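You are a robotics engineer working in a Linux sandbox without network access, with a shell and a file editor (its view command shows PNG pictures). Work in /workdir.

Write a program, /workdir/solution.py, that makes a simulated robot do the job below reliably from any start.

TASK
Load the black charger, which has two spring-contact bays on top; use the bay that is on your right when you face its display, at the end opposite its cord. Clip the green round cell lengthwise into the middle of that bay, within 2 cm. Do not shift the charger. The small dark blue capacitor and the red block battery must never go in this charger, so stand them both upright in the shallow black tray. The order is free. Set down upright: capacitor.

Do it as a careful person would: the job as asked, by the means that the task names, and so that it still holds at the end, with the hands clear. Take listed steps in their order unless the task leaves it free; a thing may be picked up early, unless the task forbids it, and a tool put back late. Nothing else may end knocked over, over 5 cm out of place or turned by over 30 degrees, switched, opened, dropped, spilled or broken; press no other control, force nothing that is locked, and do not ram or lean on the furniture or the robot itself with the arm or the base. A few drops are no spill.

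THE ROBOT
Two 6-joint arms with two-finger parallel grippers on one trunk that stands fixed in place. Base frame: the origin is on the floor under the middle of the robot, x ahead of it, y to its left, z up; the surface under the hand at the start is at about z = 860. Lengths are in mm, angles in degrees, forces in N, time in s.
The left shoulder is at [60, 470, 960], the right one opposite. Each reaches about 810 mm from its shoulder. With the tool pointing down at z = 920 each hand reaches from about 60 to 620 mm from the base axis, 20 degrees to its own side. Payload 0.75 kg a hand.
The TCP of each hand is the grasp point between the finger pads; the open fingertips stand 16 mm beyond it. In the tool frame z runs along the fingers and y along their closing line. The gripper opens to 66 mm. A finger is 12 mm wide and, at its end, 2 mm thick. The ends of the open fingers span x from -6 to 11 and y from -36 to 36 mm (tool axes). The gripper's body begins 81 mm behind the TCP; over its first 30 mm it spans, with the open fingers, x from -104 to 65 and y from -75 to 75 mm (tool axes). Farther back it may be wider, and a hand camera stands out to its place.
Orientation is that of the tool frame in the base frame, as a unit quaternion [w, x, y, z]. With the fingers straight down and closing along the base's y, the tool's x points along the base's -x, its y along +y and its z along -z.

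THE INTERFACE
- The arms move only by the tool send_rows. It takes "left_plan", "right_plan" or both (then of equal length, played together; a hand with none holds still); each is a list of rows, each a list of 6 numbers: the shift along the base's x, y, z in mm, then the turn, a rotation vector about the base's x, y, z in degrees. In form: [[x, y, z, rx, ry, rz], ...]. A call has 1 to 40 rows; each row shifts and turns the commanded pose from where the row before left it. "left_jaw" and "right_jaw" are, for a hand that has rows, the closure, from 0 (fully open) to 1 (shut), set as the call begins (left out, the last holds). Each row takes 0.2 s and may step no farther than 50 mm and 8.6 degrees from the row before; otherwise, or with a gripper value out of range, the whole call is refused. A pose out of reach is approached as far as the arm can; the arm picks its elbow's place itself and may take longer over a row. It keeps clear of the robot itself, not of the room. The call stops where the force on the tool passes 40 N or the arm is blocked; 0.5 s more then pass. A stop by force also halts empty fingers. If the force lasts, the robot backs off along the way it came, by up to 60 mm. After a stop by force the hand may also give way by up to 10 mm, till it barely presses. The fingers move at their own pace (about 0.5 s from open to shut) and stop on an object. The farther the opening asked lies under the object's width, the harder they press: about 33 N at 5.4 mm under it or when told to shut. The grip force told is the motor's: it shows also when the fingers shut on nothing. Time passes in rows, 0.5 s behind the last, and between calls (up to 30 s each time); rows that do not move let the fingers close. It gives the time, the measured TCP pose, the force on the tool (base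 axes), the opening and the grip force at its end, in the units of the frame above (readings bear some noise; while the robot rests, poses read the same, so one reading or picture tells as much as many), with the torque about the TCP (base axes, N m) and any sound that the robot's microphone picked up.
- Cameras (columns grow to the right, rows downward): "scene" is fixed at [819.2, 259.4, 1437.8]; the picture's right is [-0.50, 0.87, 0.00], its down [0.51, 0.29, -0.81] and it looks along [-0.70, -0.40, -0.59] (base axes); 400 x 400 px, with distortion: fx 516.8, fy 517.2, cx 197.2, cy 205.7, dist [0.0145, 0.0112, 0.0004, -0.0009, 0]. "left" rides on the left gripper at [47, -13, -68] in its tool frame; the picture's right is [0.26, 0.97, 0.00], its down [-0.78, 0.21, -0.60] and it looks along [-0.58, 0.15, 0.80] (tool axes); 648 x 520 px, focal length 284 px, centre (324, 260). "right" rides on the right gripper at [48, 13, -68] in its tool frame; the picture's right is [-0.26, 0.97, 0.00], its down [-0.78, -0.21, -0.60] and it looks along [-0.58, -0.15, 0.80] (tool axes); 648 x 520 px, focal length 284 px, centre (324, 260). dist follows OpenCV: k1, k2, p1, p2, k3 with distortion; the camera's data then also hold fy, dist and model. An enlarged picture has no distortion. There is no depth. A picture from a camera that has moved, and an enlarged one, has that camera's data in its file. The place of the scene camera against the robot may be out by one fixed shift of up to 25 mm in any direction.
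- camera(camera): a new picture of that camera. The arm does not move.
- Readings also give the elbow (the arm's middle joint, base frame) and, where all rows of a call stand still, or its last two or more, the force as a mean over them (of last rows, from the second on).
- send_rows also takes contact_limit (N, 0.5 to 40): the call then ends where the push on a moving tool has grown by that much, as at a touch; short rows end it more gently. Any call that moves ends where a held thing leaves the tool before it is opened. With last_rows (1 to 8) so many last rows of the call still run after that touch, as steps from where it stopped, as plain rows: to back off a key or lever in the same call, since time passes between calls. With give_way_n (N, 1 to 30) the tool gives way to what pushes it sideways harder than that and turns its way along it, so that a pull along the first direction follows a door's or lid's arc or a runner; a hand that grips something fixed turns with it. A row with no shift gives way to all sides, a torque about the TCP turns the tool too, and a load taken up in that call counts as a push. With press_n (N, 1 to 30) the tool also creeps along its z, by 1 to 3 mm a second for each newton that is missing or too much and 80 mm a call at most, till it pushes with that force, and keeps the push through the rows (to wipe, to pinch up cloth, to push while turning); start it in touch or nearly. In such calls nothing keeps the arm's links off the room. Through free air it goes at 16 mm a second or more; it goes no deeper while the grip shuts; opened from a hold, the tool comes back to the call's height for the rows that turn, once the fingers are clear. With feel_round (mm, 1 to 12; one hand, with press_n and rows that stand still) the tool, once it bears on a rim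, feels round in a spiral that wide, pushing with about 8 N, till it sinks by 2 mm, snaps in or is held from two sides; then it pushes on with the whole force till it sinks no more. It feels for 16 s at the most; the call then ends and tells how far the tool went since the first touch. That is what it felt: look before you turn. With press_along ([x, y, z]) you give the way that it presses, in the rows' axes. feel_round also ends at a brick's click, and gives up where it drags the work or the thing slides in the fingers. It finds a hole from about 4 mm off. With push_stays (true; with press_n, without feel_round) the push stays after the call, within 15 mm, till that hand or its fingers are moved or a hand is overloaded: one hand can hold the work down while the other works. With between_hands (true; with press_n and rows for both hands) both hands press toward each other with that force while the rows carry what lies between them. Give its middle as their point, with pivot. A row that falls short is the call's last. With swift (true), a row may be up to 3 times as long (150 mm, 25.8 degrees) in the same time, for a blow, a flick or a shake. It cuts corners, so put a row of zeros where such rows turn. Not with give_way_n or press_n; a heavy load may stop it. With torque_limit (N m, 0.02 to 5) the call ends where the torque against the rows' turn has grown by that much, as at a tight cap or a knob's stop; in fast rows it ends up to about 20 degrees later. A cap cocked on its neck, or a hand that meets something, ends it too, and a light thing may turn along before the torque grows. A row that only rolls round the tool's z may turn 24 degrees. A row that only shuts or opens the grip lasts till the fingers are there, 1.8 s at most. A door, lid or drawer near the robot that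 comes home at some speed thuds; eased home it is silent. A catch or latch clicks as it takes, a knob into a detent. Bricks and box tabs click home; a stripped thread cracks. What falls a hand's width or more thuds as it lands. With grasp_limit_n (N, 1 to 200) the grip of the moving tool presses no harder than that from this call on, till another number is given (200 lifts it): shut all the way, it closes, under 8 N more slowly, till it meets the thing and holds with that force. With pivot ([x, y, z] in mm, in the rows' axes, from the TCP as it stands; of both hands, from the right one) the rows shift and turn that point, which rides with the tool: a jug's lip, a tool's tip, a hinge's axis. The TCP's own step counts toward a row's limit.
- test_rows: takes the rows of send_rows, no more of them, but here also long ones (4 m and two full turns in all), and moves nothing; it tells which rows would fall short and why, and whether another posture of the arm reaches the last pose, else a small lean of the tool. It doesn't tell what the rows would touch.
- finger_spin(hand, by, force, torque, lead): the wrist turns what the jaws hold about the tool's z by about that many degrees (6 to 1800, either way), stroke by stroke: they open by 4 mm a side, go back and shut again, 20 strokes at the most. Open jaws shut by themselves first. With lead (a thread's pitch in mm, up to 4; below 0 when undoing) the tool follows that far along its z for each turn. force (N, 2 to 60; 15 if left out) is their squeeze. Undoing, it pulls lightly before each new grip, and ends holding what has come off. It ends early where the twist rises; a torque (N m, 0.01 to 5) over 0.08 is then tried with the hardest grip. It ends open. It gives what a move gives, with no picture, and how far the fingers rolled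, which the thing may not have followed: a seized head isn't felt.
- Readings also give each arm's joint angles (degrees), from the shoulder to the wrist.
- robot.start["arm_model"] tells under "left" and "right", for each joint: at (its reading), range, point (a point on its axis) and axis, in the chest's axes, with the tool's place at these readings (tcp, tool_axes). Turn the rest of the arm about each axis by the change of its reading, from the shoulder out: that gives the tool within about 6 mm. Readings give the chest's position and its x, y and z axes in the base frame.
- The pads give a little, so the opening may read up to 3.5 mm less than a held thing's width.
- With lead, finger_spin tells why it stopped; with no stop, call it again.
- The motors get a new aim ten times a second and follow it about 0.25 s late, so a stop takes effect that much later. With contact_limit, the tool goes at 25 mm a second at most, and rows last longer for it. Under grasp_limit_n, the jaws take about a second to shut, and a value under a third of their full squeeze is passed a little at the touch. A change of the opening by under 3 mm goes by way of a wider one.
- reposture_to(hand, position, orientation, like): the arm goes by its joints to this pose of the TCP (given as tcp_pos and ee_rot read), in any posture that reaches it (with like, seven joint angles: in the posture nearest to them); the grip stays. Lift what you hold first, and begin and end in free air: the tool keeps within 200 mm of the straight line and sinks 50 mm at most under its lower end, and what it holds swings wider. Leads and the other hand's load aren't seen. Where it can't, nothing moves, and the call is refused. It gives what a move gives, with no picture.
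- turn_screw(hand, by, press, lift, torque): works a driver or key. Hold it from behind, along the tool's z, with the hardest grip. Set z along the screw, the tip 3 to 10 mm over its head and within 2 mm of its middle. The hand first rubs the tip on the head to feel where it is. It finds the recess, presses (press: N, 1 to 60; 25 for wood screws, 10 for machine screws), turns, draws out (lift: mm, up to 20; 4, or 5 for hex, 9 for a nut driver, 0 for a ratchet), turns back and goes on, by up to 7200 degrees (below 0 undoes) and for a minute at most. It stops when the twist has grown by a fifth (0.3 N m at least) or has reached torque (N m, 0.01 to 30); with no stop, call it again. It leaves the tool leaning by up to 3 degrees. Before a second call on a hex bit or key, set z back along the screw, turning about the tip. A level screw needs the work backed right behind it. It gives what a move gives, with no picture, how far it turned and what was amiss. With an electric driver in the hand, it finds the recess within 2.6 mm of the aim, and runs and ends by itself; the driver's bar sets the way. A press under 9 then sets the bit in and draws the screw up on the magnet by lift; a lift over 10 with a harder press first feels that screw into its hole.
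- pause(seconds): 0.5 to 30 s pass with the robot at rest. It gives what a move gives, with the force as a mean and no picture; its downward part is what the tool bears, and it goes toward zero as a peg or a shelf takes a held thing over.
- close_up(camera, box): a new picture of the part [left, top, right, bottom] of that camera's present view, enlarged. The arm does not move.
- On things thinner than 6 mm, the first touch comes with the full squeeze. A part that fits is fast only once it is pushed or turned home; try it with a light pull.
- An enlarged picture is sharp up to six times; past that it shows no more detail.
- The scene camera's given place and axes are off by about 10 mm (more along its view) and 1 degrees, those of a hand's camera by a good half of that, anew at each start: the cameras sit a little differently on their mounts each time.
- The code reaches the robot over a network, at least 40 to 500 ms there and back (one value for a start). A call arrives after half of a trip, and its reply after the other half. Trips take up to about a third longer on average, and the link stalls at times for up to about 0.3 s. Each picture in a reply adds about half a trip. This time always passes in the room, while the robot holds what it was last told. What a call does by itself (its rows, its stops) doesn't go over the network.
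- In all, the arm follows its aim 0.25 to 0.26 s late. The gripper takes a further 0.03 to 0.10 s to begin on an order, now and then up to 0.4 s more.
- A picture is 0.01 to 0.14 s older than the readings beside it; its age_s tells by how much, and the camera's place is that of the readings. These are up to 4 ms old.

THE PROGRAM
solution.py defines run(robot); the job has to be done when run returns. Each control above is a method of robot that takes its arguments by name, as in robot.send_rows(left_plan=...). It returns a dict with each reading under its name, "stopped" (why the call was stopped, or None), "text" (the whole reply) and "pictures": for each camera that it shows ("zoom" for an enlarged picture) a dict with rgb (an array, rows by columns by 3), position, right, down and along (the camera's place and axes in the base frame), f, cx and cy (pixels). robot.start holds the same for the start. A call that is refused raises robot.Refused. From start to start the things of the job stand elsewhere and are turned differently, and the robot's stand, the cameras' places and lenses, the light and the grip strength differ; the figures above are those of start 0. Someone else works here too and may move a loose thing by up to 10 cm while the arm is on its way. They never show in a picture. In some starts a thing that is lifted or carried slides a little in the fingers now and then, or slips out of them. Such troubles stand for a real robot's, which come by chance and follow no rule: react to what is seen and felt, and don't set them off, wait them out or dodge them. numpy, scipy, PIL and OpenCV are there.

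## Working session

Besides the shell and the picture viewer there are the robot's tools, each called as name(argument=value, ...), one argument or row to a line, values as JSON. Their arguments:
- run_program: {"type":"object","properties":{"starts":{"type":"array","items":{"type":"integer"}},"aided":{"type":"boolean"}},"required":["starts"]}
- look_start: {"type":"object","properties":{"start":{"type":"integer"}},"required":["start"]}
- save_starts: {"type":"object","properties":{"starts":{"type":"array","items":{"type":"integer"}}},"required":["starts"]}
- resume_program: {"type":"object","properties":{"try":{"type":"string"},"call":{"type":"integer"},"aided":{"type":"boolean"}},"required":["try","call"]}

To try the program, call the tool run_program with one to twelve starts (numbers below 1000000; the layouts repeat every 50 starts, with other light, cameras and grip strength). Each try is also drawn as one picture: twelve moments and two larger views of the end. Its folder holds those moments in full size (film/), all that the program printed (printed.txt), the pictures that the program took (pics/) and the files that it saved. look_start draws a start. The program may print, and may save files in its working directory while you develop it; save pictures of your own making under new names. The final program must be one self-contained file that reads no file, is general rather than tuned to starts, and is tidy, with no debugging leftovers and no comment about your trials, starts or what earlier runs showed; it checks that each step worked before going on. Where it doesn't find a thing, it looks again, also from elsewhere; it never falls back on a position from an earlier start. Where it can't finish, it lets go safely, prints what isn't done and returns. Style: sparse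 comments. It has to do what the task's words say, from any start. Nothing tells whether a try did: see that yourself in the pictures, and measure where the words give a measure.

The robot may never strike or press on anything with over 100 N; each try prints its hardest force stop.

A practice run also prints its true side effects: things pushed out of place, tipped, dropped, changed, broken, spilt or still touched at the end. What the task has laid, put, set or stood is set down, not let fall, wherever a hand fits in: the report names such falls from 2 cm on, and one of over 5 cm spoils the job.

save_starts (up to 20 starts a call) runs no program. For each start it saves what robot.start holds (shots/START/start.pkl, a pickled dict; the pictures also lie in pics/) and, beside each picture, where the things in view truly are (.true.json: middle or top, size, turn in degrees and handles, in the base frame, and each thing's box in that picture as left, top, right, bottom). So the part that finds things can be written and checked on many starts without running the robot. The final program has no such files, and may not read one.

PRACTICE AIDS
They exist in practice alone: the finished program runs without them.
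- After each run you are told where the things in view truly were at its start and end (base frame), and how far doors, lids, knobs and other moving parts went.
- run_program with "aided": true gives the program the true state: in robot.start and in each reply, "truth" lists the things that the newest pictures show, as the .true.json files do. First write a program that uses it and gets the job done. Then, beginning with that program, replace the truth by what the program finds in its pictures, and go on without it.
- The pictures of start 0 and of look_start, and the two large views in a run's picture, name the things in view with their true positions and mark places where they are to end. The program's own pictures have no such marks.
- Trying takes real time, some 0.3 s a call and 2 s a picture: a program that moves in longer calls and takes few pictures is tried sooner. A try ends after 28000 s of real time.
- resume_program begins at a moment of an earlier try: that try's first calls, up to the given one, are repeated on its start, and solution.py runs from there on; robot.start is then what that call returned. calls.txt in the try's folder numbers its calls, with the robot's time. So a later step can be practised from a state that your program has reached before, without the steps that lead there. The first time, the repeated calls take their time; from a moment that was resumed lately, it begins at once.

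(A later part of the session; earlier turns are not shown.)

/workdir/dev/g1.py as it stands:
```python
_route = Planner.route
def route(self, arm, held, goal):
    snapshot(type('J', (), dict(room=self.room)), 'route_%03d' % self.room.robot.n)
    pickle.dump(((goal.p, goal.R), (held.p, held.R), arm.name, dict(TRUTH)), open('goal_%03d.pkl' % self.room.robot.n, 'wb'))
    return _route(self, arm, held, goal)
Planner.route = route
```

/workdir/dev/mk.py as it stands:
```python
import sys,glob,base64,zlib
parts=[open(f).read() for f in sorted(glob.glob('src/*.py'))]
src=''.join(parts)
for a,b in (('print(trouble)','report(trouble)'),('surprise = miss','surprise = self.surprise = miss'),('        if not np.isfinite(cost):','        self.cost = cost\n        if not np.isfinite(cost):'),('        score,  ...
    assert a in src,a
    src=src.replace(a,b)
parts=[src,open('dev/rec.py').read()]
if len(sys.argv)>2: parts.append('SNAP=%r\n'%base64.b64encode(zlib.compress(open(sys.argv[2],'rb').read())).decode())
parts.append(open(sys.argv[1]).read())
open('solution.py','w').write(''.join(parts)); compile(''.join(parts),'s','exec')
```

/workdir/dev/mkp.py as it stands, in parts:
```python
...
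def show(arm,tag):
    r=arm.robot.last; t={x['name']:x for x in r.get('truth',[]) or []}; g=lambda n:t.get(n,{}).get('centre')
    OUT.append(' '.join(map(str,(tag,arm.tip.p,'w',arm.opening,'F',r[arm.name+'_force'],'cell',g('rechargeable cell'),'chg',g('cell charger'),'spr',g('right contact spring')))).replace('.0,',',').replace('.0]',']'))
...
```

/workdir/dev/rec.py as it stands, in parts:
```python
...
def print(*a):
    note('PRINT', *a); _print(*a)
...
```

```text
truly, at the start (base frame, mm): rechargeable cell middle [262.0, -145.0, 867.0], turned 0.0 degrees; right charger bay top [448.0, 0.0, 896.0], turned 0.0 degrees; capacitor middle [436.0, 112.0, 875.0], turned 14.0 degrees; antistatic tray top [380.0, -250.0, 863.0], turned 0.0 degrees; block battery middle [443.0, 302.0, 884.0], turned -24.0 degrees; antistatic tray middle [380.0, -250.0, 871.0], turned 0.0 degrees; left contact spring middle [413.0, -25.0, 903.0], slid to -0.0 (shut 0.0, open 3.0); cell charger middle [430.0, 0.0, 883.0], turned 0.0 degrees; cell charger cord middle [459.0, 154.0, 876.0]; cell charger plug middle [440.0, 250.0, 881.0], turned 0.0 degrees; supply lead plug middle [538.0, -50.0, 863.0], turned -90.0 degrees; antistatic brush middle [490.0, 170.0, 868.0], turned 0.0 degrees; cleaning cloth middle [318.0, 318.0, 861.0]; four-port controller board middle [576.0, -374.0, 882.0], turned -90.0 degrees; blue audio board middle [535.0, 232.0, 865.0], turned -98.0 degrees; fan push switch middle [630.0, -341.0, 903.0], slid to -0.0 (shut 0.0, open 3.0)
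truly, at the end (base frame, mm): rechargeable cell middle [460.0, 2.0, 903.0], turned 3.0 degrees; right charger bay top [458.0, 1.0, 896.0], turned 3.0 degrees; capacitor middle [427.0, -249.0, 879.0], turned 13.0 degrees; antistatic tray top [380.0, -250.0, 863.0], turned 0.0 degrees; block battery middle [351.0, -250.0, 888.0], turned -1.0 degrees; cleaning cloth middle [318.0, 318.0, 861.0]; antistatic tray middle [380.0, -250.0, 871.0], turned 0.0 degrees; cell charger plug middle [440.0, 251.0, 881.0], turned 0.0 degrees; lab beaker middle [525.0, 390.0, 907.0], turned -90.0 degrees; jug of flux cleaner middle [506.0, 500.0, 923.0], turned 0.0 degrees; cell charger cord middle [461.0, 156.0, 877.0]; four-port controller board middle [576.0, -374.0, 882.0], turned -90.0 degrees; antistatic brush middle [491.0, 172.0, 868.0], turned -1.0 degrees; blue audio board middle [535.0, 232.0, 865.0], turned -98.0 degrees; ultrasonic bath power switch middle [617.0, 324.0, 891.0], turned to -12.0 degrees (shut -12.0, open 12.0); card loader board middle [590.0, -513.0, 882.0], turned -88.0 degrees
truly, parts that move: left contact spring slides from 0 (shut) to 3 (open) mm: -0 at the start, -0 to -0 on the way, -0 at the end; fan push switch slides from 0 (shut) to 3 (open) mm: -0 at the start, -0 to -0 on the way, -0 at the end; ultrasonic bath power switch turns from -12 (shut) to 12 (open) degrees: -12 at the start, -12 to -12 on the way, -12 at the end; right contact spring slides from 0 (shut) to 3 (open) mm: -0 at the start, -0 to 1.7 on the way, 1.1 at the end; disc hub turns from 0 (shut) to 360 (open) degrees: -0 at the start, -0 to -0 on the way, -0 at the end; bath start button slides from 0 (shut) to 2 (open) mm: -0 at the start, -0 to -0 on the way, -0 at the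 end; bath lid turns from 0 (shut) to 105 (open) degrees: -0 at the start, -0 to -0 on the way, -0 at the end; reset lever turns from 0 (shut) to 22 (open) degrees: -0 at the start, -0 to -0 on the way, -0 at the end
Done: the battery in the tray
Done: the capacitor in the tray
Done: the cell in the charger

start 92416: the program ran to its end; ended at 261 s after 253 calls; force stops 0; side effects: none; picture: runs/050_start92416/film.png
truly, at the start (base frame, mm): rechargeable cell middle [264.0, -14.0, 867.0], turned 0.0 degrees; right charger bay top [448.0, 100.0, 896.0], turned 0.0 degrees; capacitor middle [263.0, 219.0, 875.0], turned -34.0 degrees; antistatic tray top [380.0, -150.0, 863.0], turned 0.0 degrees; block battery middle [293.0, 296.0, 884.0], turned -83.0 degrees; antistatic tray middle [380.0, -150.0, 871.0], turned 0.0 degrees; left contact spring middle [413.0, 75.0, 903.0], slid to -0.0 (shut 0.0, open 3.0); cell charger middle [430.0, 100.0, 883.0], turned 0.0 degrees; right contact spring middle [448.0, 75.0, 903.0], slid to -0.0 (shut 0.0, open 3.0); cell charger cord middle [451.0, 252.0, 878.0]; cell charger plug middle [440.0, 350.0, 881.0], turned 0.0 degrees; antistatic brush middle [490.0, 270.0, 868.0], turned 0.0 degrees; cleaning cloth middle [318.0, 418.0, 861.0]; blue audio board middle [535.0, 332.0, 865.0], turned -98.0 degrees; supply lead plug middle [538.0, 50.0, 863.0], turned -90.0 degrees; supply lead middle [616.0, 149.0, 863.0]
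truly, at the end (base frame, mm): rechargeable cell middle [447.0, 101.0, 903.0], turned 0.0 degrees; right charger bay top [448.0, 100.0, 896.0], turned 0.0 degrees; capacitor middle [426.0, -149.0, 879.0], turned -33.0 degrees; antistatic tray top [380.0, -150.0, 863.0], turned 0.0 degrees; block battery middle [347.0, -151.0, 888.0], turned 120.0 degrees; cleaning cloth middle [318.0, 418.0, 861.0]; cell charger plug middle [440.0, 350.0, 881.0], turned 0.0 degrees; cell charger cord middle [451.0, 252.0, 878.0]; antistatic brush middle [490.0, 270.0, 868.0], turned 0.0 degrees; antistatic tray middle [380.0, -150.0, 871.0], turned 0.0 degrees; blue audio board middle [535.0, 332.0, 865.0], turned -98.0 degrees; cell charger middle [430.0, 100.0, 883.0], turned 0.0 degrees; left contact spring middle [413.0, 75.0, 903.0], slid to -0.0 (shut 0.0, open 3.0); four-port controller board middle [576.0, -274.0, 882.0], turned -90.0 degrees; card loader board middle [590.0, -413.0, 882.0], turned -88.0 degrees; right contact spring middle [448.0, 74.0, 903.0], slid to 1.1 (shut 0.0, open 3.0)
truly, parts that move: left contact spring slides from 0 (shut) to 3 (open) mm: -0 at the start, -0 to -0 on the way, -0 at the end; right contact spring slides from 0 (shut) to 3 (open) mm: -0 at the start, -0 to 1.2 on the way, 1.1 at the end; voltage dial turns from 0 (shut) to 240 (open) degrees: 0 at the start, 0 to 0 on the way, 0 at the end; disc hub turns from 0 (shut) to 360 (open) degrees: -0 at the start, -0 to -0 on the way, -0 at the end; fan push switch slides from 0 (shut) to 3 (open) mm: -0 at the start, -0 to -0 on the way, -0 at the end; ultrasonic bath power switch turns from -12 (shut) to 12 (open) degrees: -12 at the start, -12 to -12 on the way, -12 at the end;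 reset lever turns from 0 (shut) to 22 (open) degrees: -0 at the start, -0 to -0 on the way, -0 at the end; bath start button slides from 0 (shut) to 2 (open) mm: -0 at the start, -0 to -0 on the way, -0 at the end
Done: the battery in the tray
Done: the capacitor in the tray
Done: the cell in the charger

start 92520: the program ran to its end; ended at 298 s after 298 calls; force stops 0; side effects: none; picture: runs/050_start92520/film.png
truly, at the start (base frame, mm): rechargeable cell middle [307.0, -48.0, 867.0], turned 0.0 degrees; right charger bay top [448.0, 100.0, 896.0], turned 0.0 degrees; capacitor middle [330.0, 227.0, 875.0], turned -174.0 degrees; antistatic tray top [380.0, -150.0, 863.0], turned 0.0 degrees; block battery middle [398.0, 267.0, 884.0], turned 114.0 degrees; antistatic tray middle [380.0, -150.0, 871.0], turned 0.0 degrees; cell charger middle [430.0, 100.0, 883.0], turned 0.0 degrees; cell charger cord middle [451.0, 252.0, 878.0]; cell charger plug middle [440.0, 350.0, 881.0], turned 0.0 degrees; antistatic brush middle [490.0, 270.0, 868.0], turned 0.0 degrees; supply lead plug middle [538.0, 50.0, 863.0], turned -90.0 degrees; cleaning cloth middle [318.0, 418.0, 861.0]; blue audio board middle [535.0, 332.0, 865.0], turned -98.0 degrees; supply lead middle [616.0, 149.0, 863.0]; four-port controller board middle [576.0, -274.0, 882.0], turned -90.0 degrees; fan push switch middle [630.0, -241.0, 903.0], slid to -0.0 (shut 0.0, open 3.0)
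truly, at the end (base frame, mm): rechargeable cell middle [447.0, 101.0, 903.0], turned 0.0 degrees; right charger bay top [448.0, 100.0, 896.0], turned 0.0 degrees; capacitor middle [412.0, -150.0, 879.0], turned -167.0 degrees; antistatic tray top [380.0, -150.0, 863.0], turned 0.0 degrees; block battery middle [351.0, -177.0, 888.0], turned -80.0 degrees; cleaning cloth middle [318.0, 418.0, 861.0]; cell charger plug middle [440.0, 350.0, 881.0], turned 0.0 degrees; cell charger cord middle [451.0, 252.0, 878.0]; antistatic brush middle [490.0, 270.0, 868.0], turned 0.0 degrees; antistatic tray middle [380.0, -150.0, 871.0], turned 0.0 degrees; lab beaker middle [525.0, 490.0, 907.0], turned -90.0 degrees; blue audio board middle [535.0, 332.0, 865.0], turned -98.0 degrees; cell charger middle [430.0, 100.0, 883.0], turned 0.0 degrees; four-port controller board middle [576.0, -274.0, 882.0], turned -90.0 degrees; left contact spring middle [413.0, 75.0, 903.0], slid to -0.0 (shut 0.0, open 3.0); card loader board middle [590.0, -413.0, 882.0], turned -88.0 degrees
truly, parts that move: fan push switch slides from 0 (shut) to 3 (open) mm: -0 at the start, -0 to -0 on the way, -0 at the end; ultrasonic bath power switch turns from -12 (shut) to 12 (open) degrees: -12 at the start, -12 to -12 on the way, -12 at the end; left contact spring slides from 0 (shut) to 3 (open) mm: -0 at the start, -0 to -0 on the way, -0 at the end; right contact spring slides from 0 (shut) to 3 (open) mm: -0 at the start, -0 to 1.1 on the way, 1.1 at the end; reset lever turns from 0 (shut) to 22 (open) degrees: -0 at the start, -0 to -0 on the way, -0 at the end; disc hub turns from 0 (shut) to 360 (open) degrees: -0 at the start, -0 to -0 on the way, -0 at the end; bath start button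 slides from 0 (shut) to 2 (open) mm: -0 at the start, -0 to -0 on the way, -0 at the end; fan rotor turns from 0 (shut) to 360 (open) degrees: 0 at the start, 0 to 0 on the way, 0 at the end
the left hand was stopped: stopped in row 10 (left hand): the held thing left the tool; the commanded pose is now the measured one
Done: the battery in the tray
Done: the capacitor in the tray
Done: the cell in the charger

start 92623: the program ran to its end; ended at 252 s after 257 calls; force stops 0; side effects: none; picture: runs/050_start92623/film.png
truly, at the start (base frame, mm): rechargeable cell middle [298.0, -113.0, 867.0], turned 0.0 degrees; right charger bay top [448.0, 0.0, 896.0], turned 0.0 degrees; capacitor middle [346.0, 60.0, 875.0], turned -9.0 degrees; antistatic tray top [380.0, -250.0, 863.0], turned 0.0 degrees; block battery middle [330.0, 216.0, 884.0], turned 103.0 degrees; antistatic tray middle [380.0, -250.0, 871.0], turned 0.0 degrees; left contact spring middle [413.0, -25.0, 903.0], slid to -0.0 (shut 0.0, open 3.0); cell charger middle [430.0, 0.0, 883.0], turned 0.0 degrees; right contact spring middle [448.0, -25.0, 903.0], slid to -0.0 (shut 0.0, open 3.0); cell charger cord middle [451.0, 152.0, 878.0]; cell charger plug middle [440.0, 250.0, 881.0], turned 0.0 degrees; antistatic brush middle [490.0, 170.0, 868.0], turned 0.0 degrees; cleaning cloth middle [318.0, 318.0, 861.0]; supply lead plug middle [538.0, -50.0, 863.0], turned -90.0 degrees; four-port controller board middle [576.0, -374.0, 882.0], turned -90.0 degrees; fan push switch middle [630.0, -341.0, 903.0], slid to -0.0 (shut 0.0, open 3.0)
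truly, at the end (base frame, mm): rechargeable cell middle [447.0, 2.0, 903.0], turned 1.0 degrees; right charger bay top [448.0, 1.0, 896.0], turned 1.0 degrees; capacitor middle [413.0, -249.0, 879.0], turned 1.0 degrees; antistatic tray top [380.0, -250.0, 863.0], turned 0.0 degrees; block battery middle [349.0, -251.0, 888.0], turned 91.0 degrees; cleaning cloth middle [318.0, 318.0, 861.0]; antistatic tray middle [380.0, -250.0, 871.0], turned 0.0 degrees; cell charger plug middle [440.0, 250.0, 881.0], turned 0.0 degrees; cell charger cord middle [451.0, 153.0, 878.0]; four-port controller board middle [576.0, -374.0, 882.0], turned -90.0 degrees; antistatic brush middle [490.0, 170.0, 868.0], turned 0.0 degrees; blue audio board middle [535.0, 232.0, 865.0], turned -98.0 degrees; card loader board middle [590.0, -513.0, 882.0], turned -88.0 degrees; fan push switch middle [630.0, -341.0, 903.0], slid to -0.0 (shut 0.0, open 3.0); disc hub middle [620.0, -503.0, 919.0], turned to -0.0 degrees (shut 0.0, open 360.0); left contact spring middle [413.0, -24.0, 903.0], slid to -0.0 (shut 0.0, open 3.0)
truly, parts that move: left contact spring slides from 0 (shut) to 3 (open) mm: -0 at the start, -0 to -0 on the way, -0 at the end; right contact spring slides from 0 (shut) to 3 (open) mm: -0 at the start, -0 to 1.3 on the way, 1.1 at the end; fan push switch slides from 0 (shut) to 3 (open) mm: -0 at the start, -0 to -0 on the way, -0 at the end; ultrasonic bath power switch turns from -12 (shut) to 12 (open) degrees: -12 at the start, -12 to -12 on the way, -12 at the end; disc hub turns from 0 (shut) to 360 (open) degrees: -0 at the start, -0 to -0 on the way, -0 at the end; fan rotor turns from 0 (shut) to 360 (open) degrees: 0 at the start, 0 to 0 on the way, 0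 at the end; bath start button slides from 0 (shut) to 2 (open) mm: -0 at the start, -0 to -0 on the way, -0 at the end; reset lever turns from 0 (shut) to 22 (open) degrees: -0 at the start, -0 to -0 on the way, -0 at the end
Done: the battery in the tray
Done: the capacitor in the tray
Done: the cell in the charger

start 92728: the program ran to its end; ended at 287 s after 230 calls; force stops 0; side effects: none; picture: runs/050_start92728/film.png
truly, at the start (base frame, mm): rechargeable cell middle [318.0, -61.0, 867.0], turned 0.0 degrees; right charger bay top [448.0, 0.0, 896.0], turned 0.0 degrees; capacitor middle [279.0, 123.0, 875.0], turned 4.0 degrees; antistatic tray top [380.0, -250.0, 863.0], turned 0.0 degrees; block battery middle [392.0, 167.0, 884.0], turned 13.0 degrees; cell charger middle [430.0, 0.0, 883.0], turned 0.0 degrees; cell charger cord middle [451.0, 152.0, 878.0]; cell charger plug middle [440.0, 250.0, 881.0], turned 0.0 degrees; antistatic brush middle [490.0, 170.0, 868.0], turned 0.0 degrees; antistatic tray middle [380.0, -250.0, 871.0], turned 0.0 degrees; cleaning cloth middle [318.0, 318.0, 861.0]; supply lead plug middle [538.0, -50.0, 863.0], turned -90.0 degrees; blue audio board middle [535.0, 232.0, 865.0], turned -98.0 degrees; supply lead middle [616.0, 49.0, 863.0]; lab beaker middle [525.0, 390.0, 907.0], turned -90.0 degrees; ultrasonic bath power switch middle [617.0, 324.0, 891.0], turned to -12.0 degrees (shut -12.0, open 12.0)
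truly, at the end (base frame, mm): rechargeable cell middle [447.0, 2.0, 903.0], turned 1.0 degrees; right charger bay top [448.0, 1.0, 896.0], turned 1.0 degrees; capacitor middle [412.0, -249.0, 879.0], turned 35.0 degrees; antistatic tray top [380.0, -250.0, 863.0], turned 0.0 degrees; block battery middle [348.0, -249.0, 888.0], turned -1.0 degrees; cleaning cloth middle [318.0, 318.0, 861.0]; antistatic tray middle [380.0, -250.0, 871.0], turned 0.0 degrees; cell charger plug middle [440.0, 250.0, 881.0], turned 0.0 degrees; lab beaker middle [525.0, 390.0, 907.0], turned -90.0 degrees; cell charger cord middle [451.0, 153.0, 878.0]; antistatic brush middle [490.0, 171.0, 868.0], turned 0.0 degrees; four-port controller board middle [576.0, -374.0, 882.0], turned -90.0 degrees; blue audio board middle [535.0, 232.0, 865.0], turned -98.0 degrees; card loader board middle [590.0, -513.0, 882.0], turned -88.0 degrees; fan push switch middle [630.0, -341.0, 903.0], slid to -0.0 (shut 0.0, open 3.0); disc hub middle [620.0, -503.0, 919.0], turned to -0.0 degrees (shut 0.0, open 360.0)
truly, parts that move: ultrasonic bath power switch turns from -12 (shut) to 12 (open) degrees: -12 at the start, -12 to -12 on the way, -12 at the end; bath start button slides from 0 (shut) to 2 (open) mm: -0 at the start, -0 to -0 on the way, -0 at the end; fan push switch slides from 0 (shut) to 3 (open) mm: -0 at the start, -0 to -0 on the way, -0 at the end; left contact spring slides from 0 (shut) to 3 (open) mm: -0 at the start, -0 to -0 on the way, -0 at the end; right contact spring slides from 0 (shut) to 3 (open) mm: -0 at the start, -0 to 1.3 on the way, 1.1 at the end; disc hub turns from 0 (shut) to 360 (open) degrees: -0 at the start, -0 to -0 on the way, -0 at the end; fan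 rotor turns from 0 (shut) to 360 (open) degrees: 0 at the start, 0 to 0 on the way, 0 at the end; reset lever turns from 0 (shut) to 22 (open) degrees: -0 at the start, -0 to -0 on the way, -0 at the end
Done: the battery in the tray
Done: the capacitor in the tray
Done: the cell in the charger

start 92832: the program ran to its end; ended at 236 s after 224 calls; force stops 0; side effects: none; picture: runs/050_start92832/film.png
truly, at the start (base frame, mm): rechargeable cell middle [253.0, -46.0, 867.0], turned 0.0 degrees; right charger bay top [448.0, 50.0, 896.0], turned 0.0 degrees; capacitor middle [331.0, 70.0, 875.0], turned -133.0 degrees; antistatic tray top [380.0, -200.0, 863.0], turned 0.0 degrees; block battery middle [270.0, 227.0, 884.0], turned -26.0 degrees; antistatic tray middle [380.0, -200.0, 871.0], turned 0.0 degrees; cell charger middle [430.0, 50.0, 883.0], turned 0.0 degrees; cell charger cord middle [451.0, 202.0, 878.0]; supply lead plug middle [538.0, 0.0, 863.0], turned -90.0 degrees; cell charger plug middle [440.0, 300.0, 881.0], turned 0.0 degrees; antistatic brush middle [490.0, 220.0, 868.0], turned 0.0 degrees; four-port controller board middle [576.0, -324.0, 882.0], turned -90.0 degrees; cleaning cloth middle [318.0, 368.0, 861.0]; fan push switch middle [630.0, -291.0, 903.0], slid to -0.0 (shut 0.0, open 3.0); blue audio board middle [535.0, 282.0, 865.0], turned -98.0 degrees; printed fan bracket middle [650.0, -301.0, 890.0], turned -94.0 degrees
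truly, at the end (base frame, mm): rechargeable cell middle [448.0, 51.0, 903.0], turned 0.0 degrees; right charger bay top [448.0, 50.0, 896.0], turned 0.0 degrees; capacitor middle [427.0, -199.0, 879.0], turned 159.0 degrees; antistatic tray top [380.0, -200.0, 863.0], turned 0.0 degrees; block battery middle [351.0, -200.0, 888.0], turned -1.0 degrees; cleaning cloth middle [318.0, 368.0, 861.0]; cell charger plug middle [440.0, 300.0, 881.0], turned 0.0 degrees; antistatic tray middle [380.0, -200.0, 871.0], turned 0.0 degrees; cell charger cord middle [451.0, 202.0, 878.0]; antistatic brush middle [490.0, 220.0, 868.0], turned 0.0 degrees; blue audio board middle [535.0, 282.0, 865.0], turned -98.0 degrees; four-port controller board middle [576.0, -324.0, 882.0], turned -90.0 degrees; card loader board middle [590.0, -463.0, 882.0], turned -88.0 degrees; disc hub middle [620.0, -453.0, 919.0], turned to -0.0 degrees (shut 0.0, open 360.0); cell charger middle [430.0, 50.0, 883.0], turned 0.0 degrees; left contact spring middle [413.0, 25.0, 903.0], slid to -0.0 (shut 0.0, open 3.0)
truly, parts that move: fan push switch slides from 0 (shut) to 3 (open) mm: -0 at the start, -0 to -0 on the way, -0 at the end; ultrasonic bath power switch turns from -12 (shut) to 12 (open) degrees: -12 at the start, -12 to -12 on the way, -12 at the end; bath start button slides from 0 (shut) to 2 (open) mm: -0 at the start, -0 to -0 on the way, -0 at the end; left contact spring slides from 0 (shut) to 3 (open) mm: -0 at the start, -0 to -0 on the way, -0 at the end; right contact spring slides from 0 (shut) to 3 (open) mm: -0 at the start, -0 to 1.2 on the way, 1.1 at the end; disc hub turns from 0 (shut) to 360 (open) degrees: -0 at the start, -0 to -0 on the way, -0 at the end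; reset lever turns from 0 (shut) to 22 (open) degrees: -0 at the start, -0 to -0 on the way, -0 at the end; voltage dial turns from 0 (shut) to 240 (open) degrees: 0 at the start, 0 to 0 on the way, 0 at the end
Done: the battery in the tray
Done: the capacitor in the tray
Done: the cell in the charger

start 92936: the program ran to its end; ended at 273 s after 240 calls; force stops 0; side effects: none; picture: runs/050_start92936/film.png
truly, at the start (base frame, mm): rechargeable cell middle [305.0, -93.0, 867.0], turned 0.0 degrees; right charger bay top [448.0, 50.0, 896.0], turned 0.0 degrees; capacitor middle [303.0, 133.0, 875.0], turned 81.0 degrees; antistatic tray top [380.0, -200.0, 863.0], turned 0.0 degrees; block battery middle [288.0, 214.0, 884.0], turned -20.0 degrees; left contact spring middle [413.0, 25.0, 903.0], slid to -0.0 (shut 0.0, open 3.0); antistatic tray middle [380.0, -200.0, 871.0], turned 0.0 degrees; cell charger middle [430.0, 50.0, 883.0], turned 0.0 degrees; cell charger cord middle [451.0, 202.0, 878.0]; antistatic brush middle [490.0, 220.0, 868.0], turned 0.0 degrees; cleaning cloth middle [318.0, 368.0, 861.0]; supply lead plug middle [538.0, 0.0, 863.0], turned -90.0 degrees; blue audio board middle [535.0, 282.0, 865.0], turned -98.0 degrees; four-port controller board middle [576.0, -324.0, 882.0], turned -90.0 degrees; supply lead middle [616.0, 99.0, 863.0]; fan push switch middle [630.0, -291.0, 903.0], slid to -0.0 (shut 0.0, open 3.0)
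truly, at the end (base frame, mm): rechargeable cell middle [447.0, 51.0, 903.0], turned 0.0 degrees; right charger bay top [448.0, 50.0, 896.0], turned 0.0 degrees; capacitor middle [412.0, -199.0, 879.0], turned 110.0 degrees; antistatic tray top [380.0, -199.0, 863.0], turned 0.0 degrees; block battery middle [349.0, -199.0, 888.0], turned -1.0 degrees; cleaning cloth middle [318.0, 368.0, 861.0]; antistatic tray middle [380.0, -199.0, 871.0], turned 0.0 degrees; cell charger cord middle [451.0, 202.0, 878.0]; antistatic brush middle [490.0, 220.0, 868.0], turned 0.0 degrees; blue audio board middle [535.0, 282.0, 865.0], turned -98.0 degrees; four-port controller board middle [576.0, -324.0, 882.0], turned -90.0 degrees; reset lever middle [570.0, -272.0, 894.0], turned to -0.0 degrees (shut 0.0, open 22.0); card loader board middle [590.0, -463.0, 882.0], turned -88.0 degrees; disc hub middle [620.0, -453.0, 919.0], turned to -0.0 degrees (shut 0.0, open 360.0); ultrasonic bath power switch middle [617.0, 374.0, 891.0], turned to -12.0 degrees (shut -12.0, open 12.0); bath start button middle [620.0, 422.0, 892.0], slid to -0.0 (shut 0.0, open 2.0)
truly, parts that move: left contact spring slides from 0 (shut) to 3 (open) mm: -0 at the start, -0 to -0 on the way, -0 at the end; fan push switch slides from 0 (shut) to 3 (open) mm: -0 at the start, -0 to -0 on the way, -0 at the end; ultrasonic bath power switch turns from -12 (shut) to 12 (open) degrees: -12 at the start, -12 to -12 on the way, -12 at the end; right contact spring slides from 0 (shut) to 3 (open) mm: -0 at the start, -0 to 1.1 on the way, 1.1 at the end; disc hub turns from 0 (shut) to 360 (open) degrees: -0 at the start, -0 to -0 on the way, -0 at the end; reset lever turns from 0 (shut) to 22 (open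) degrees: -0 at the start, -0 to -0 on the way, -0 at the end; voltage dial turns from 0 (shut) to 240 (open) degrees: 0 at the start, 0 to 0 on the way, 0 at the end; fan rotor turns from 0 (shut) to 360 (open) degrees: 0 at the start, 0 to 0 on the way, 0 at the end
Done: the battery in the tray
Done: the capacitor in the tray
Done: the cell in the charger

start 93039: the program ran to its end; ended at 252 s after 244 calls; force stops 0; side effects: none; picture: runs/050_start93039/film.png
truly, at the start (base frame, mm): rechargeable cell middle [249.0, -20.0, 867.0], turned 0.0 degrees; right charger bay top [448.0, 100.0, 896.0], turned 0.0 degrees; capacitor middle [351.0, 119.0, 875.0], turned 80.0 degrees; antistatic tray top [380.0, -150.0, 863.0], turned 0.0 degrees; block battery middle [427.0, 417.0, 884.0], turned -118.0 degrees; cell charger middle [430.0, 100.0, 883.0], turned 0.0 degrees; antistatic tray middle [380.0, -150.0, 871.0], turned 0.0 degrees; cell charger cord middle [451.0, 252.0, 878.0]; antistatic brush middle [490.0, 270.0, 868.0], turned 0.0 degrees; cell charger plug middle [440.0, 350.0, 881.0], turned 0.0 degrees; supply lead plug middle [538.0, 50.0, 863.0], turned -90.0 degrees; cleaning cloth middle [318.0, 418.0, 861.0]; blue audio board middle [535.0, 332.0, 865.0], turned -98.0 degrees; supply lead middle [616.0, 149.0, 863.0]; four-port controller board middle [576.0, -274.0, 882.0], turned -90.0 degrees; fan push switch middle [630.0, -241.0, 903.0], slid to -0.0 (shut 0.0, open 3.0)
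truly, at the end (base frame, mm): rechargeable cell middle [448.0, 101.0, 903.0], turned 0.0 degrees; right charger bay top [447.0, 100.0, 896.0], turned 0.0 degrees; capacitor middle [412.0, -150.0, 879.0], turned 119.0 degrees; antistatic tray top [380.0, -150.0, 863.0], turned 0.0 degrees; block battery middle [349.0, -150.0, 888.0], turned -90.0 degrees; cleaning cloth middle [318.0, 418.0, 861.0]; cell charger plug middle [440.0, 350.0, 881.0], turned 0.0 degrees; cell charger cord middle [451.0, 252.0, 878.0]; antistatic tray middle [380.0, -150.0, 871.0], turned 0.0 degrees; antistatic brush middle [490.0, 270.0, 868.0], turned 0.0 degrees; lab beaker middle [525.0, 490.0, 907.0], turned -90.0 degrees; blue audio board middle [535.0, 332.0, 865.0], turned -98.0 degrees; four-port controller board middle [576.0, -274.0, 882.0], turned -90.0 degrees; cell charger middle [430.0, 100.0, 883.0], turned 0.0 degrees; left contact spring middle [412.0, 75.0, 903.0], slid to -0.0 (shut 0.0, open 3.0); card loader board middle [590.0, -413.0, 882.0], turned -88.0 degrees
truly, parts that move: fan push switch slides from 0 (shut) to 3 (open) mm: -0 at the start, -0 to -0 on the way, -0 at the end; ultrasonic bath power switch turns from -12 (shut) to 12 (open) degrees: -12 at the start, -12 to -12 on the way, -12 at the end; voltage dial turns from 0 (shut) to 240 (open) degrees: 0 at the start, 0 to 0 on the way, 0 at the end; left contact spring slides from 0 (shut) to 3 (open) mm: -0 at the start, -0 to -0 on the way, -0 at the end; right contact spring slides from 0 (shut) to 3 (open) mm: -0 at the start, -0 to 1.2 on the way, 1.2 at the end; disc hub turns from 0 (shut) to 360 (open) degrees: -0 at the start, -0 to -0 on the way, -0 at the end; bath lid turns from 0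 (shut) to 105 (open) degrees: -0 at the start, -0 to -0 on the way, -0 at the end; bath start button slides from 0 (shut) to 2 (open) mm: -0 at the start, -0 to -0 on the way, -0 at the end
Done: the battery in the tray
Done: the capacitor in the tray
Done: the cell in the charger

start 93149: the program ran to its end; ended at 400 s after 269 calls; force stops 0; side effects: none; picture: runs/050_start93149/film.png
truly, at the start (base frame, mm): rechargeable cell middle [298.0, -146.0, 867.0], turned 0.0 degrees; right charger bay top [448.0, 0.0, 896.0], turned 0.0 degrees; capacitor middle [342.0, 50.0, 875.0], turned 170.0 degrees; antistatic tray top [380.0, -250.0, 863.0], turned 0.0 degrees; block battery middle [405.0, 150.0, 884.0], turned -54.0 degrees; antistatic tray middle [380.0, -250.0, 871.0], turned 0.0 degrees; cell charger middle [430.0, 0.0, 883.0], turned 0.0 degrees; right contact spring middle [448.0, -25.0, 903.0], slid to -0.0 (shut 0.0, open 3.0); cell charger cord middle [451.0, 152.0, 878.0]; four-port controller board middle [576.0, -374.0, 882.0], turned -90.0 degrees; cell charger plug middle [440.0, 250.0, 881.0], turned 0.0 degrees; antistatic brush middle [490.0, 170.0, 868.0], turned 0.0 degrees; fan push switch middle [630.0, -341.0, 903.0], slid to -0.0 (shut 0.0, open 3.0); cleaning cloth middle [318.0, 318.0, 861.0]; printed fan bracket middle [650.0, -351.0, 890.0], turned -94.0 degrees; fan rotor middle [664.0, -362.0, 893.0], turned to 0.0 degrees (shut 0.0, open 360.0)
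truly, at the end (base frame, mm): rechargeable cell middle [447.0, 0.0, 903.0], turned 0.0 degrees; right charger bay top [448.0, 0.0, 896.0], turned 0.0 degrees; capacitor middle [410.0, -249.0, 879.0], turned 170.0 degrees; antistatic tray top [380.0, -250.0, 863.0], turned 0.0 degrees; block battery middle [350.0, -249.0, 888.0], turned -91.0 degrees; cleaning cloth middle [318.0, 318.0, 861.0]; antistatic tray middle [380.0, -250.0, 871.0], turned 0.0 degrees; cell charger plug middle [440.0, 250.0, 881.0], turned 0.0 degrees; lab beaker middle [525.0, 390.0, 907.0], turned -90.0 degrees; jug of flux cleaner middle [506.0, 500.0, 923.0], turned 0.0 degrees; cell charger cord middle [451.0, 152.0, 878.0]; antistatic brush middle [490.0, 170.0, 868.0], turned 0.0 degrees; blue audio board middle [535.0, 232.0, 865.0], turned -98.0 degrees; four-port controller board middle [576.0, -374.0, 882.0], turned -90.0 degrees; bath start button middle [620.0, 372.0, 892.0], slid to -0.0 (shut 0.0, open 2.0); ultrasonic bath power switch middle [617.0, 324.0, 891.0], turned to -12.0 degrees (shut -12.0, open 12.0)
truly, parts that move: right contact spring slides from 0 (shut) to 3 (open) mm: -0 at the start, -0 to 1.1 on the way, 1.1 at the end; fan push switch slides from 0 (shut) to 3 (open) mm: -0 at the start, -0 to -0 on the way, -0 at the end; fan rotor turns from 0 (shut) to 360 (open) degrees: 0 at the start, 0 to 0 on the way, 0 at the end; bath start button slides from 0 (shut) to 2 (open) mm: -0 at the start, -0 to -0 on the way, -0 at the end; ultrasonic bath power switch turns from -12 (shut) to 12 (open) degrees: -12 at the start, -12 to -12 on the way, -12 at the end; left contact spring slides from 0 (shut) to 3 (open) mm: -0 at the start, -0 to -0 on the way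, -0 at the end; disc hub turns from 0 (shut) to 360 (open) degrees: -0 at the start, -0 to -0 on the way, -0 at the end; bath lid turns from 0 (shut) to 105 (open) degrees: -0 at the start, -0 to -0 on the way, -0 at the end
Done: the battery in the tray
Done: the capacitor in the tray
Done: the cell in the charger
```

```bash
cd /workdir; cat > dev/strip.py <<'E'
import cv2,numpy as np,glob,sys
run=sys.argv[1]; a,b=int(sys.argv[2]),int(sys.argv[3]); kind=sys.argv[4] if len(sys.argv)>4 else 'hand'
fs=[f for f in sorted(glob.glob('runs/%s/pics/*.png'%run)) if a<=int(f.split('/')[-1][:3])<=b and (kind=='all' or ('zoom' in f)==(kind=='zoom')) and 'scene' not in f]
ims=[]
for f in fs:
    im=cv2.resize(cv2.imread(f),(388,312)); im=(255*(im/255.)**0.7).astype(np.uint8); cv2.putText(im,f.split('/')[-1][:-4],(5,22),0,0.65,(0,255,255),2); ims.append(im)
while len(ims)%4: ims.append(ims[0]*0)
cv2.imwrite('pics/show.png',np.vstack([np.hstack(ims[i:i+4]) for i in range(0,len(ims),4)])); print(len(fs))
E
ls runs/050_start92312/pics | grep png | grep -v zoom | tail -20 | tr '\n' ' '; python3 dev/strip.py 050_start92312 236 340
```

```text
249_right.png 251_right.png 254_right.png 256_right.png 276_right.png 278_right.png 280_right.png 283_right.png 286_right.png 288_right.png 305_right.png 307_right.png 309_right.png 311_right.png 315_right.png 317_right.png 319_right.png 321_right.png 324_right.png 326_right.png 21
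```

View /workdir/pics/show.png

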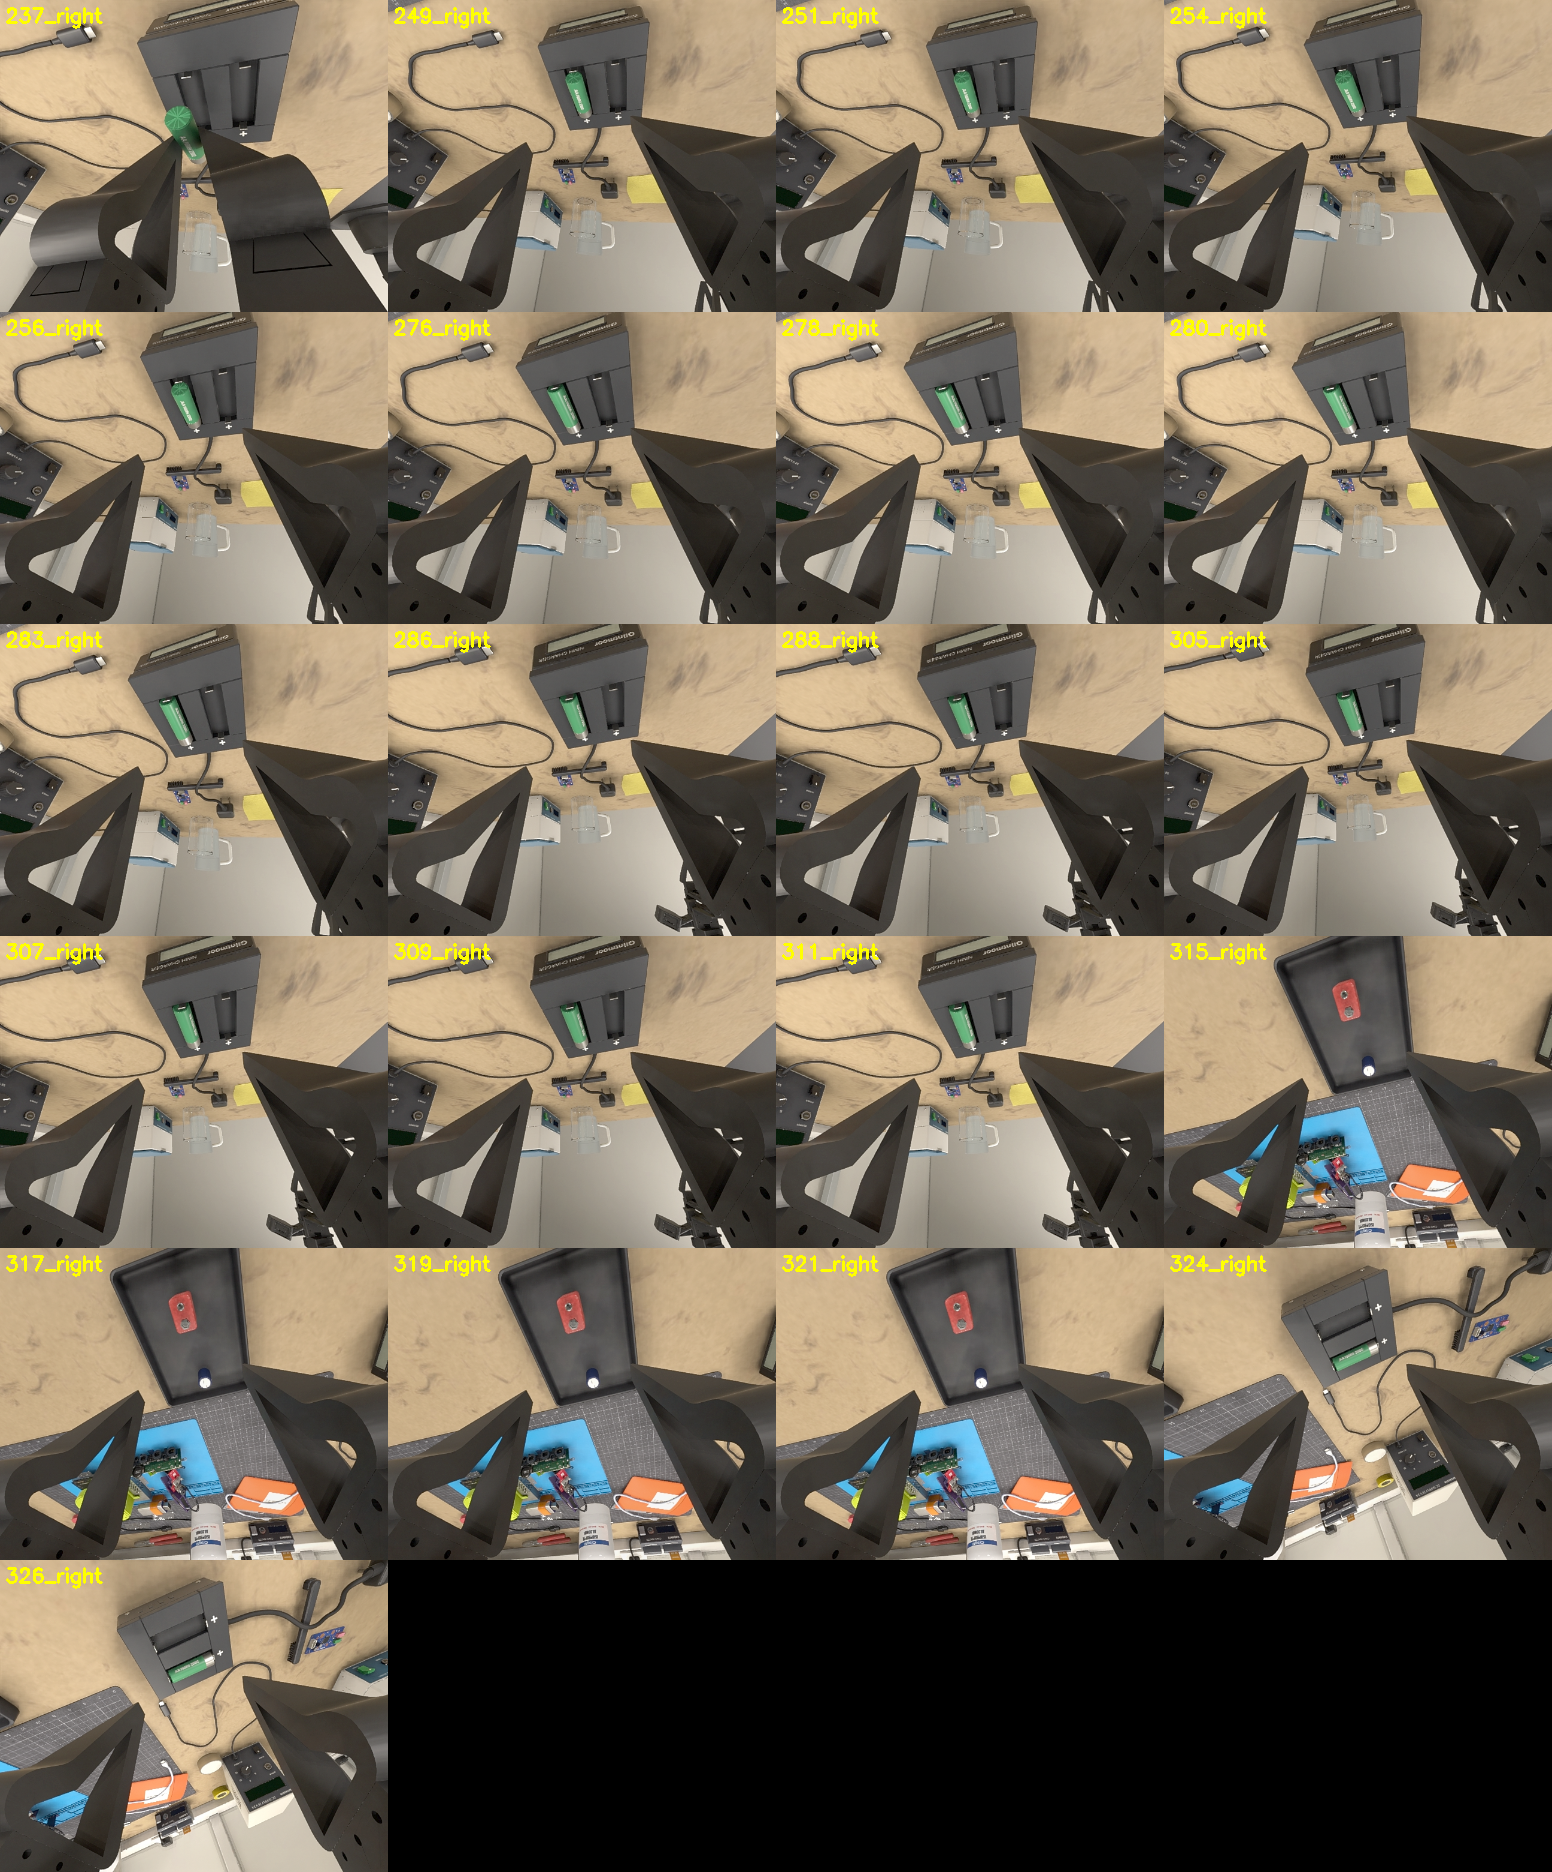

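```bash
cd /workdir; python3 dev/mk.py dev/g1.py; cp -r src dev/src_v12
```

```text
(no output)
```

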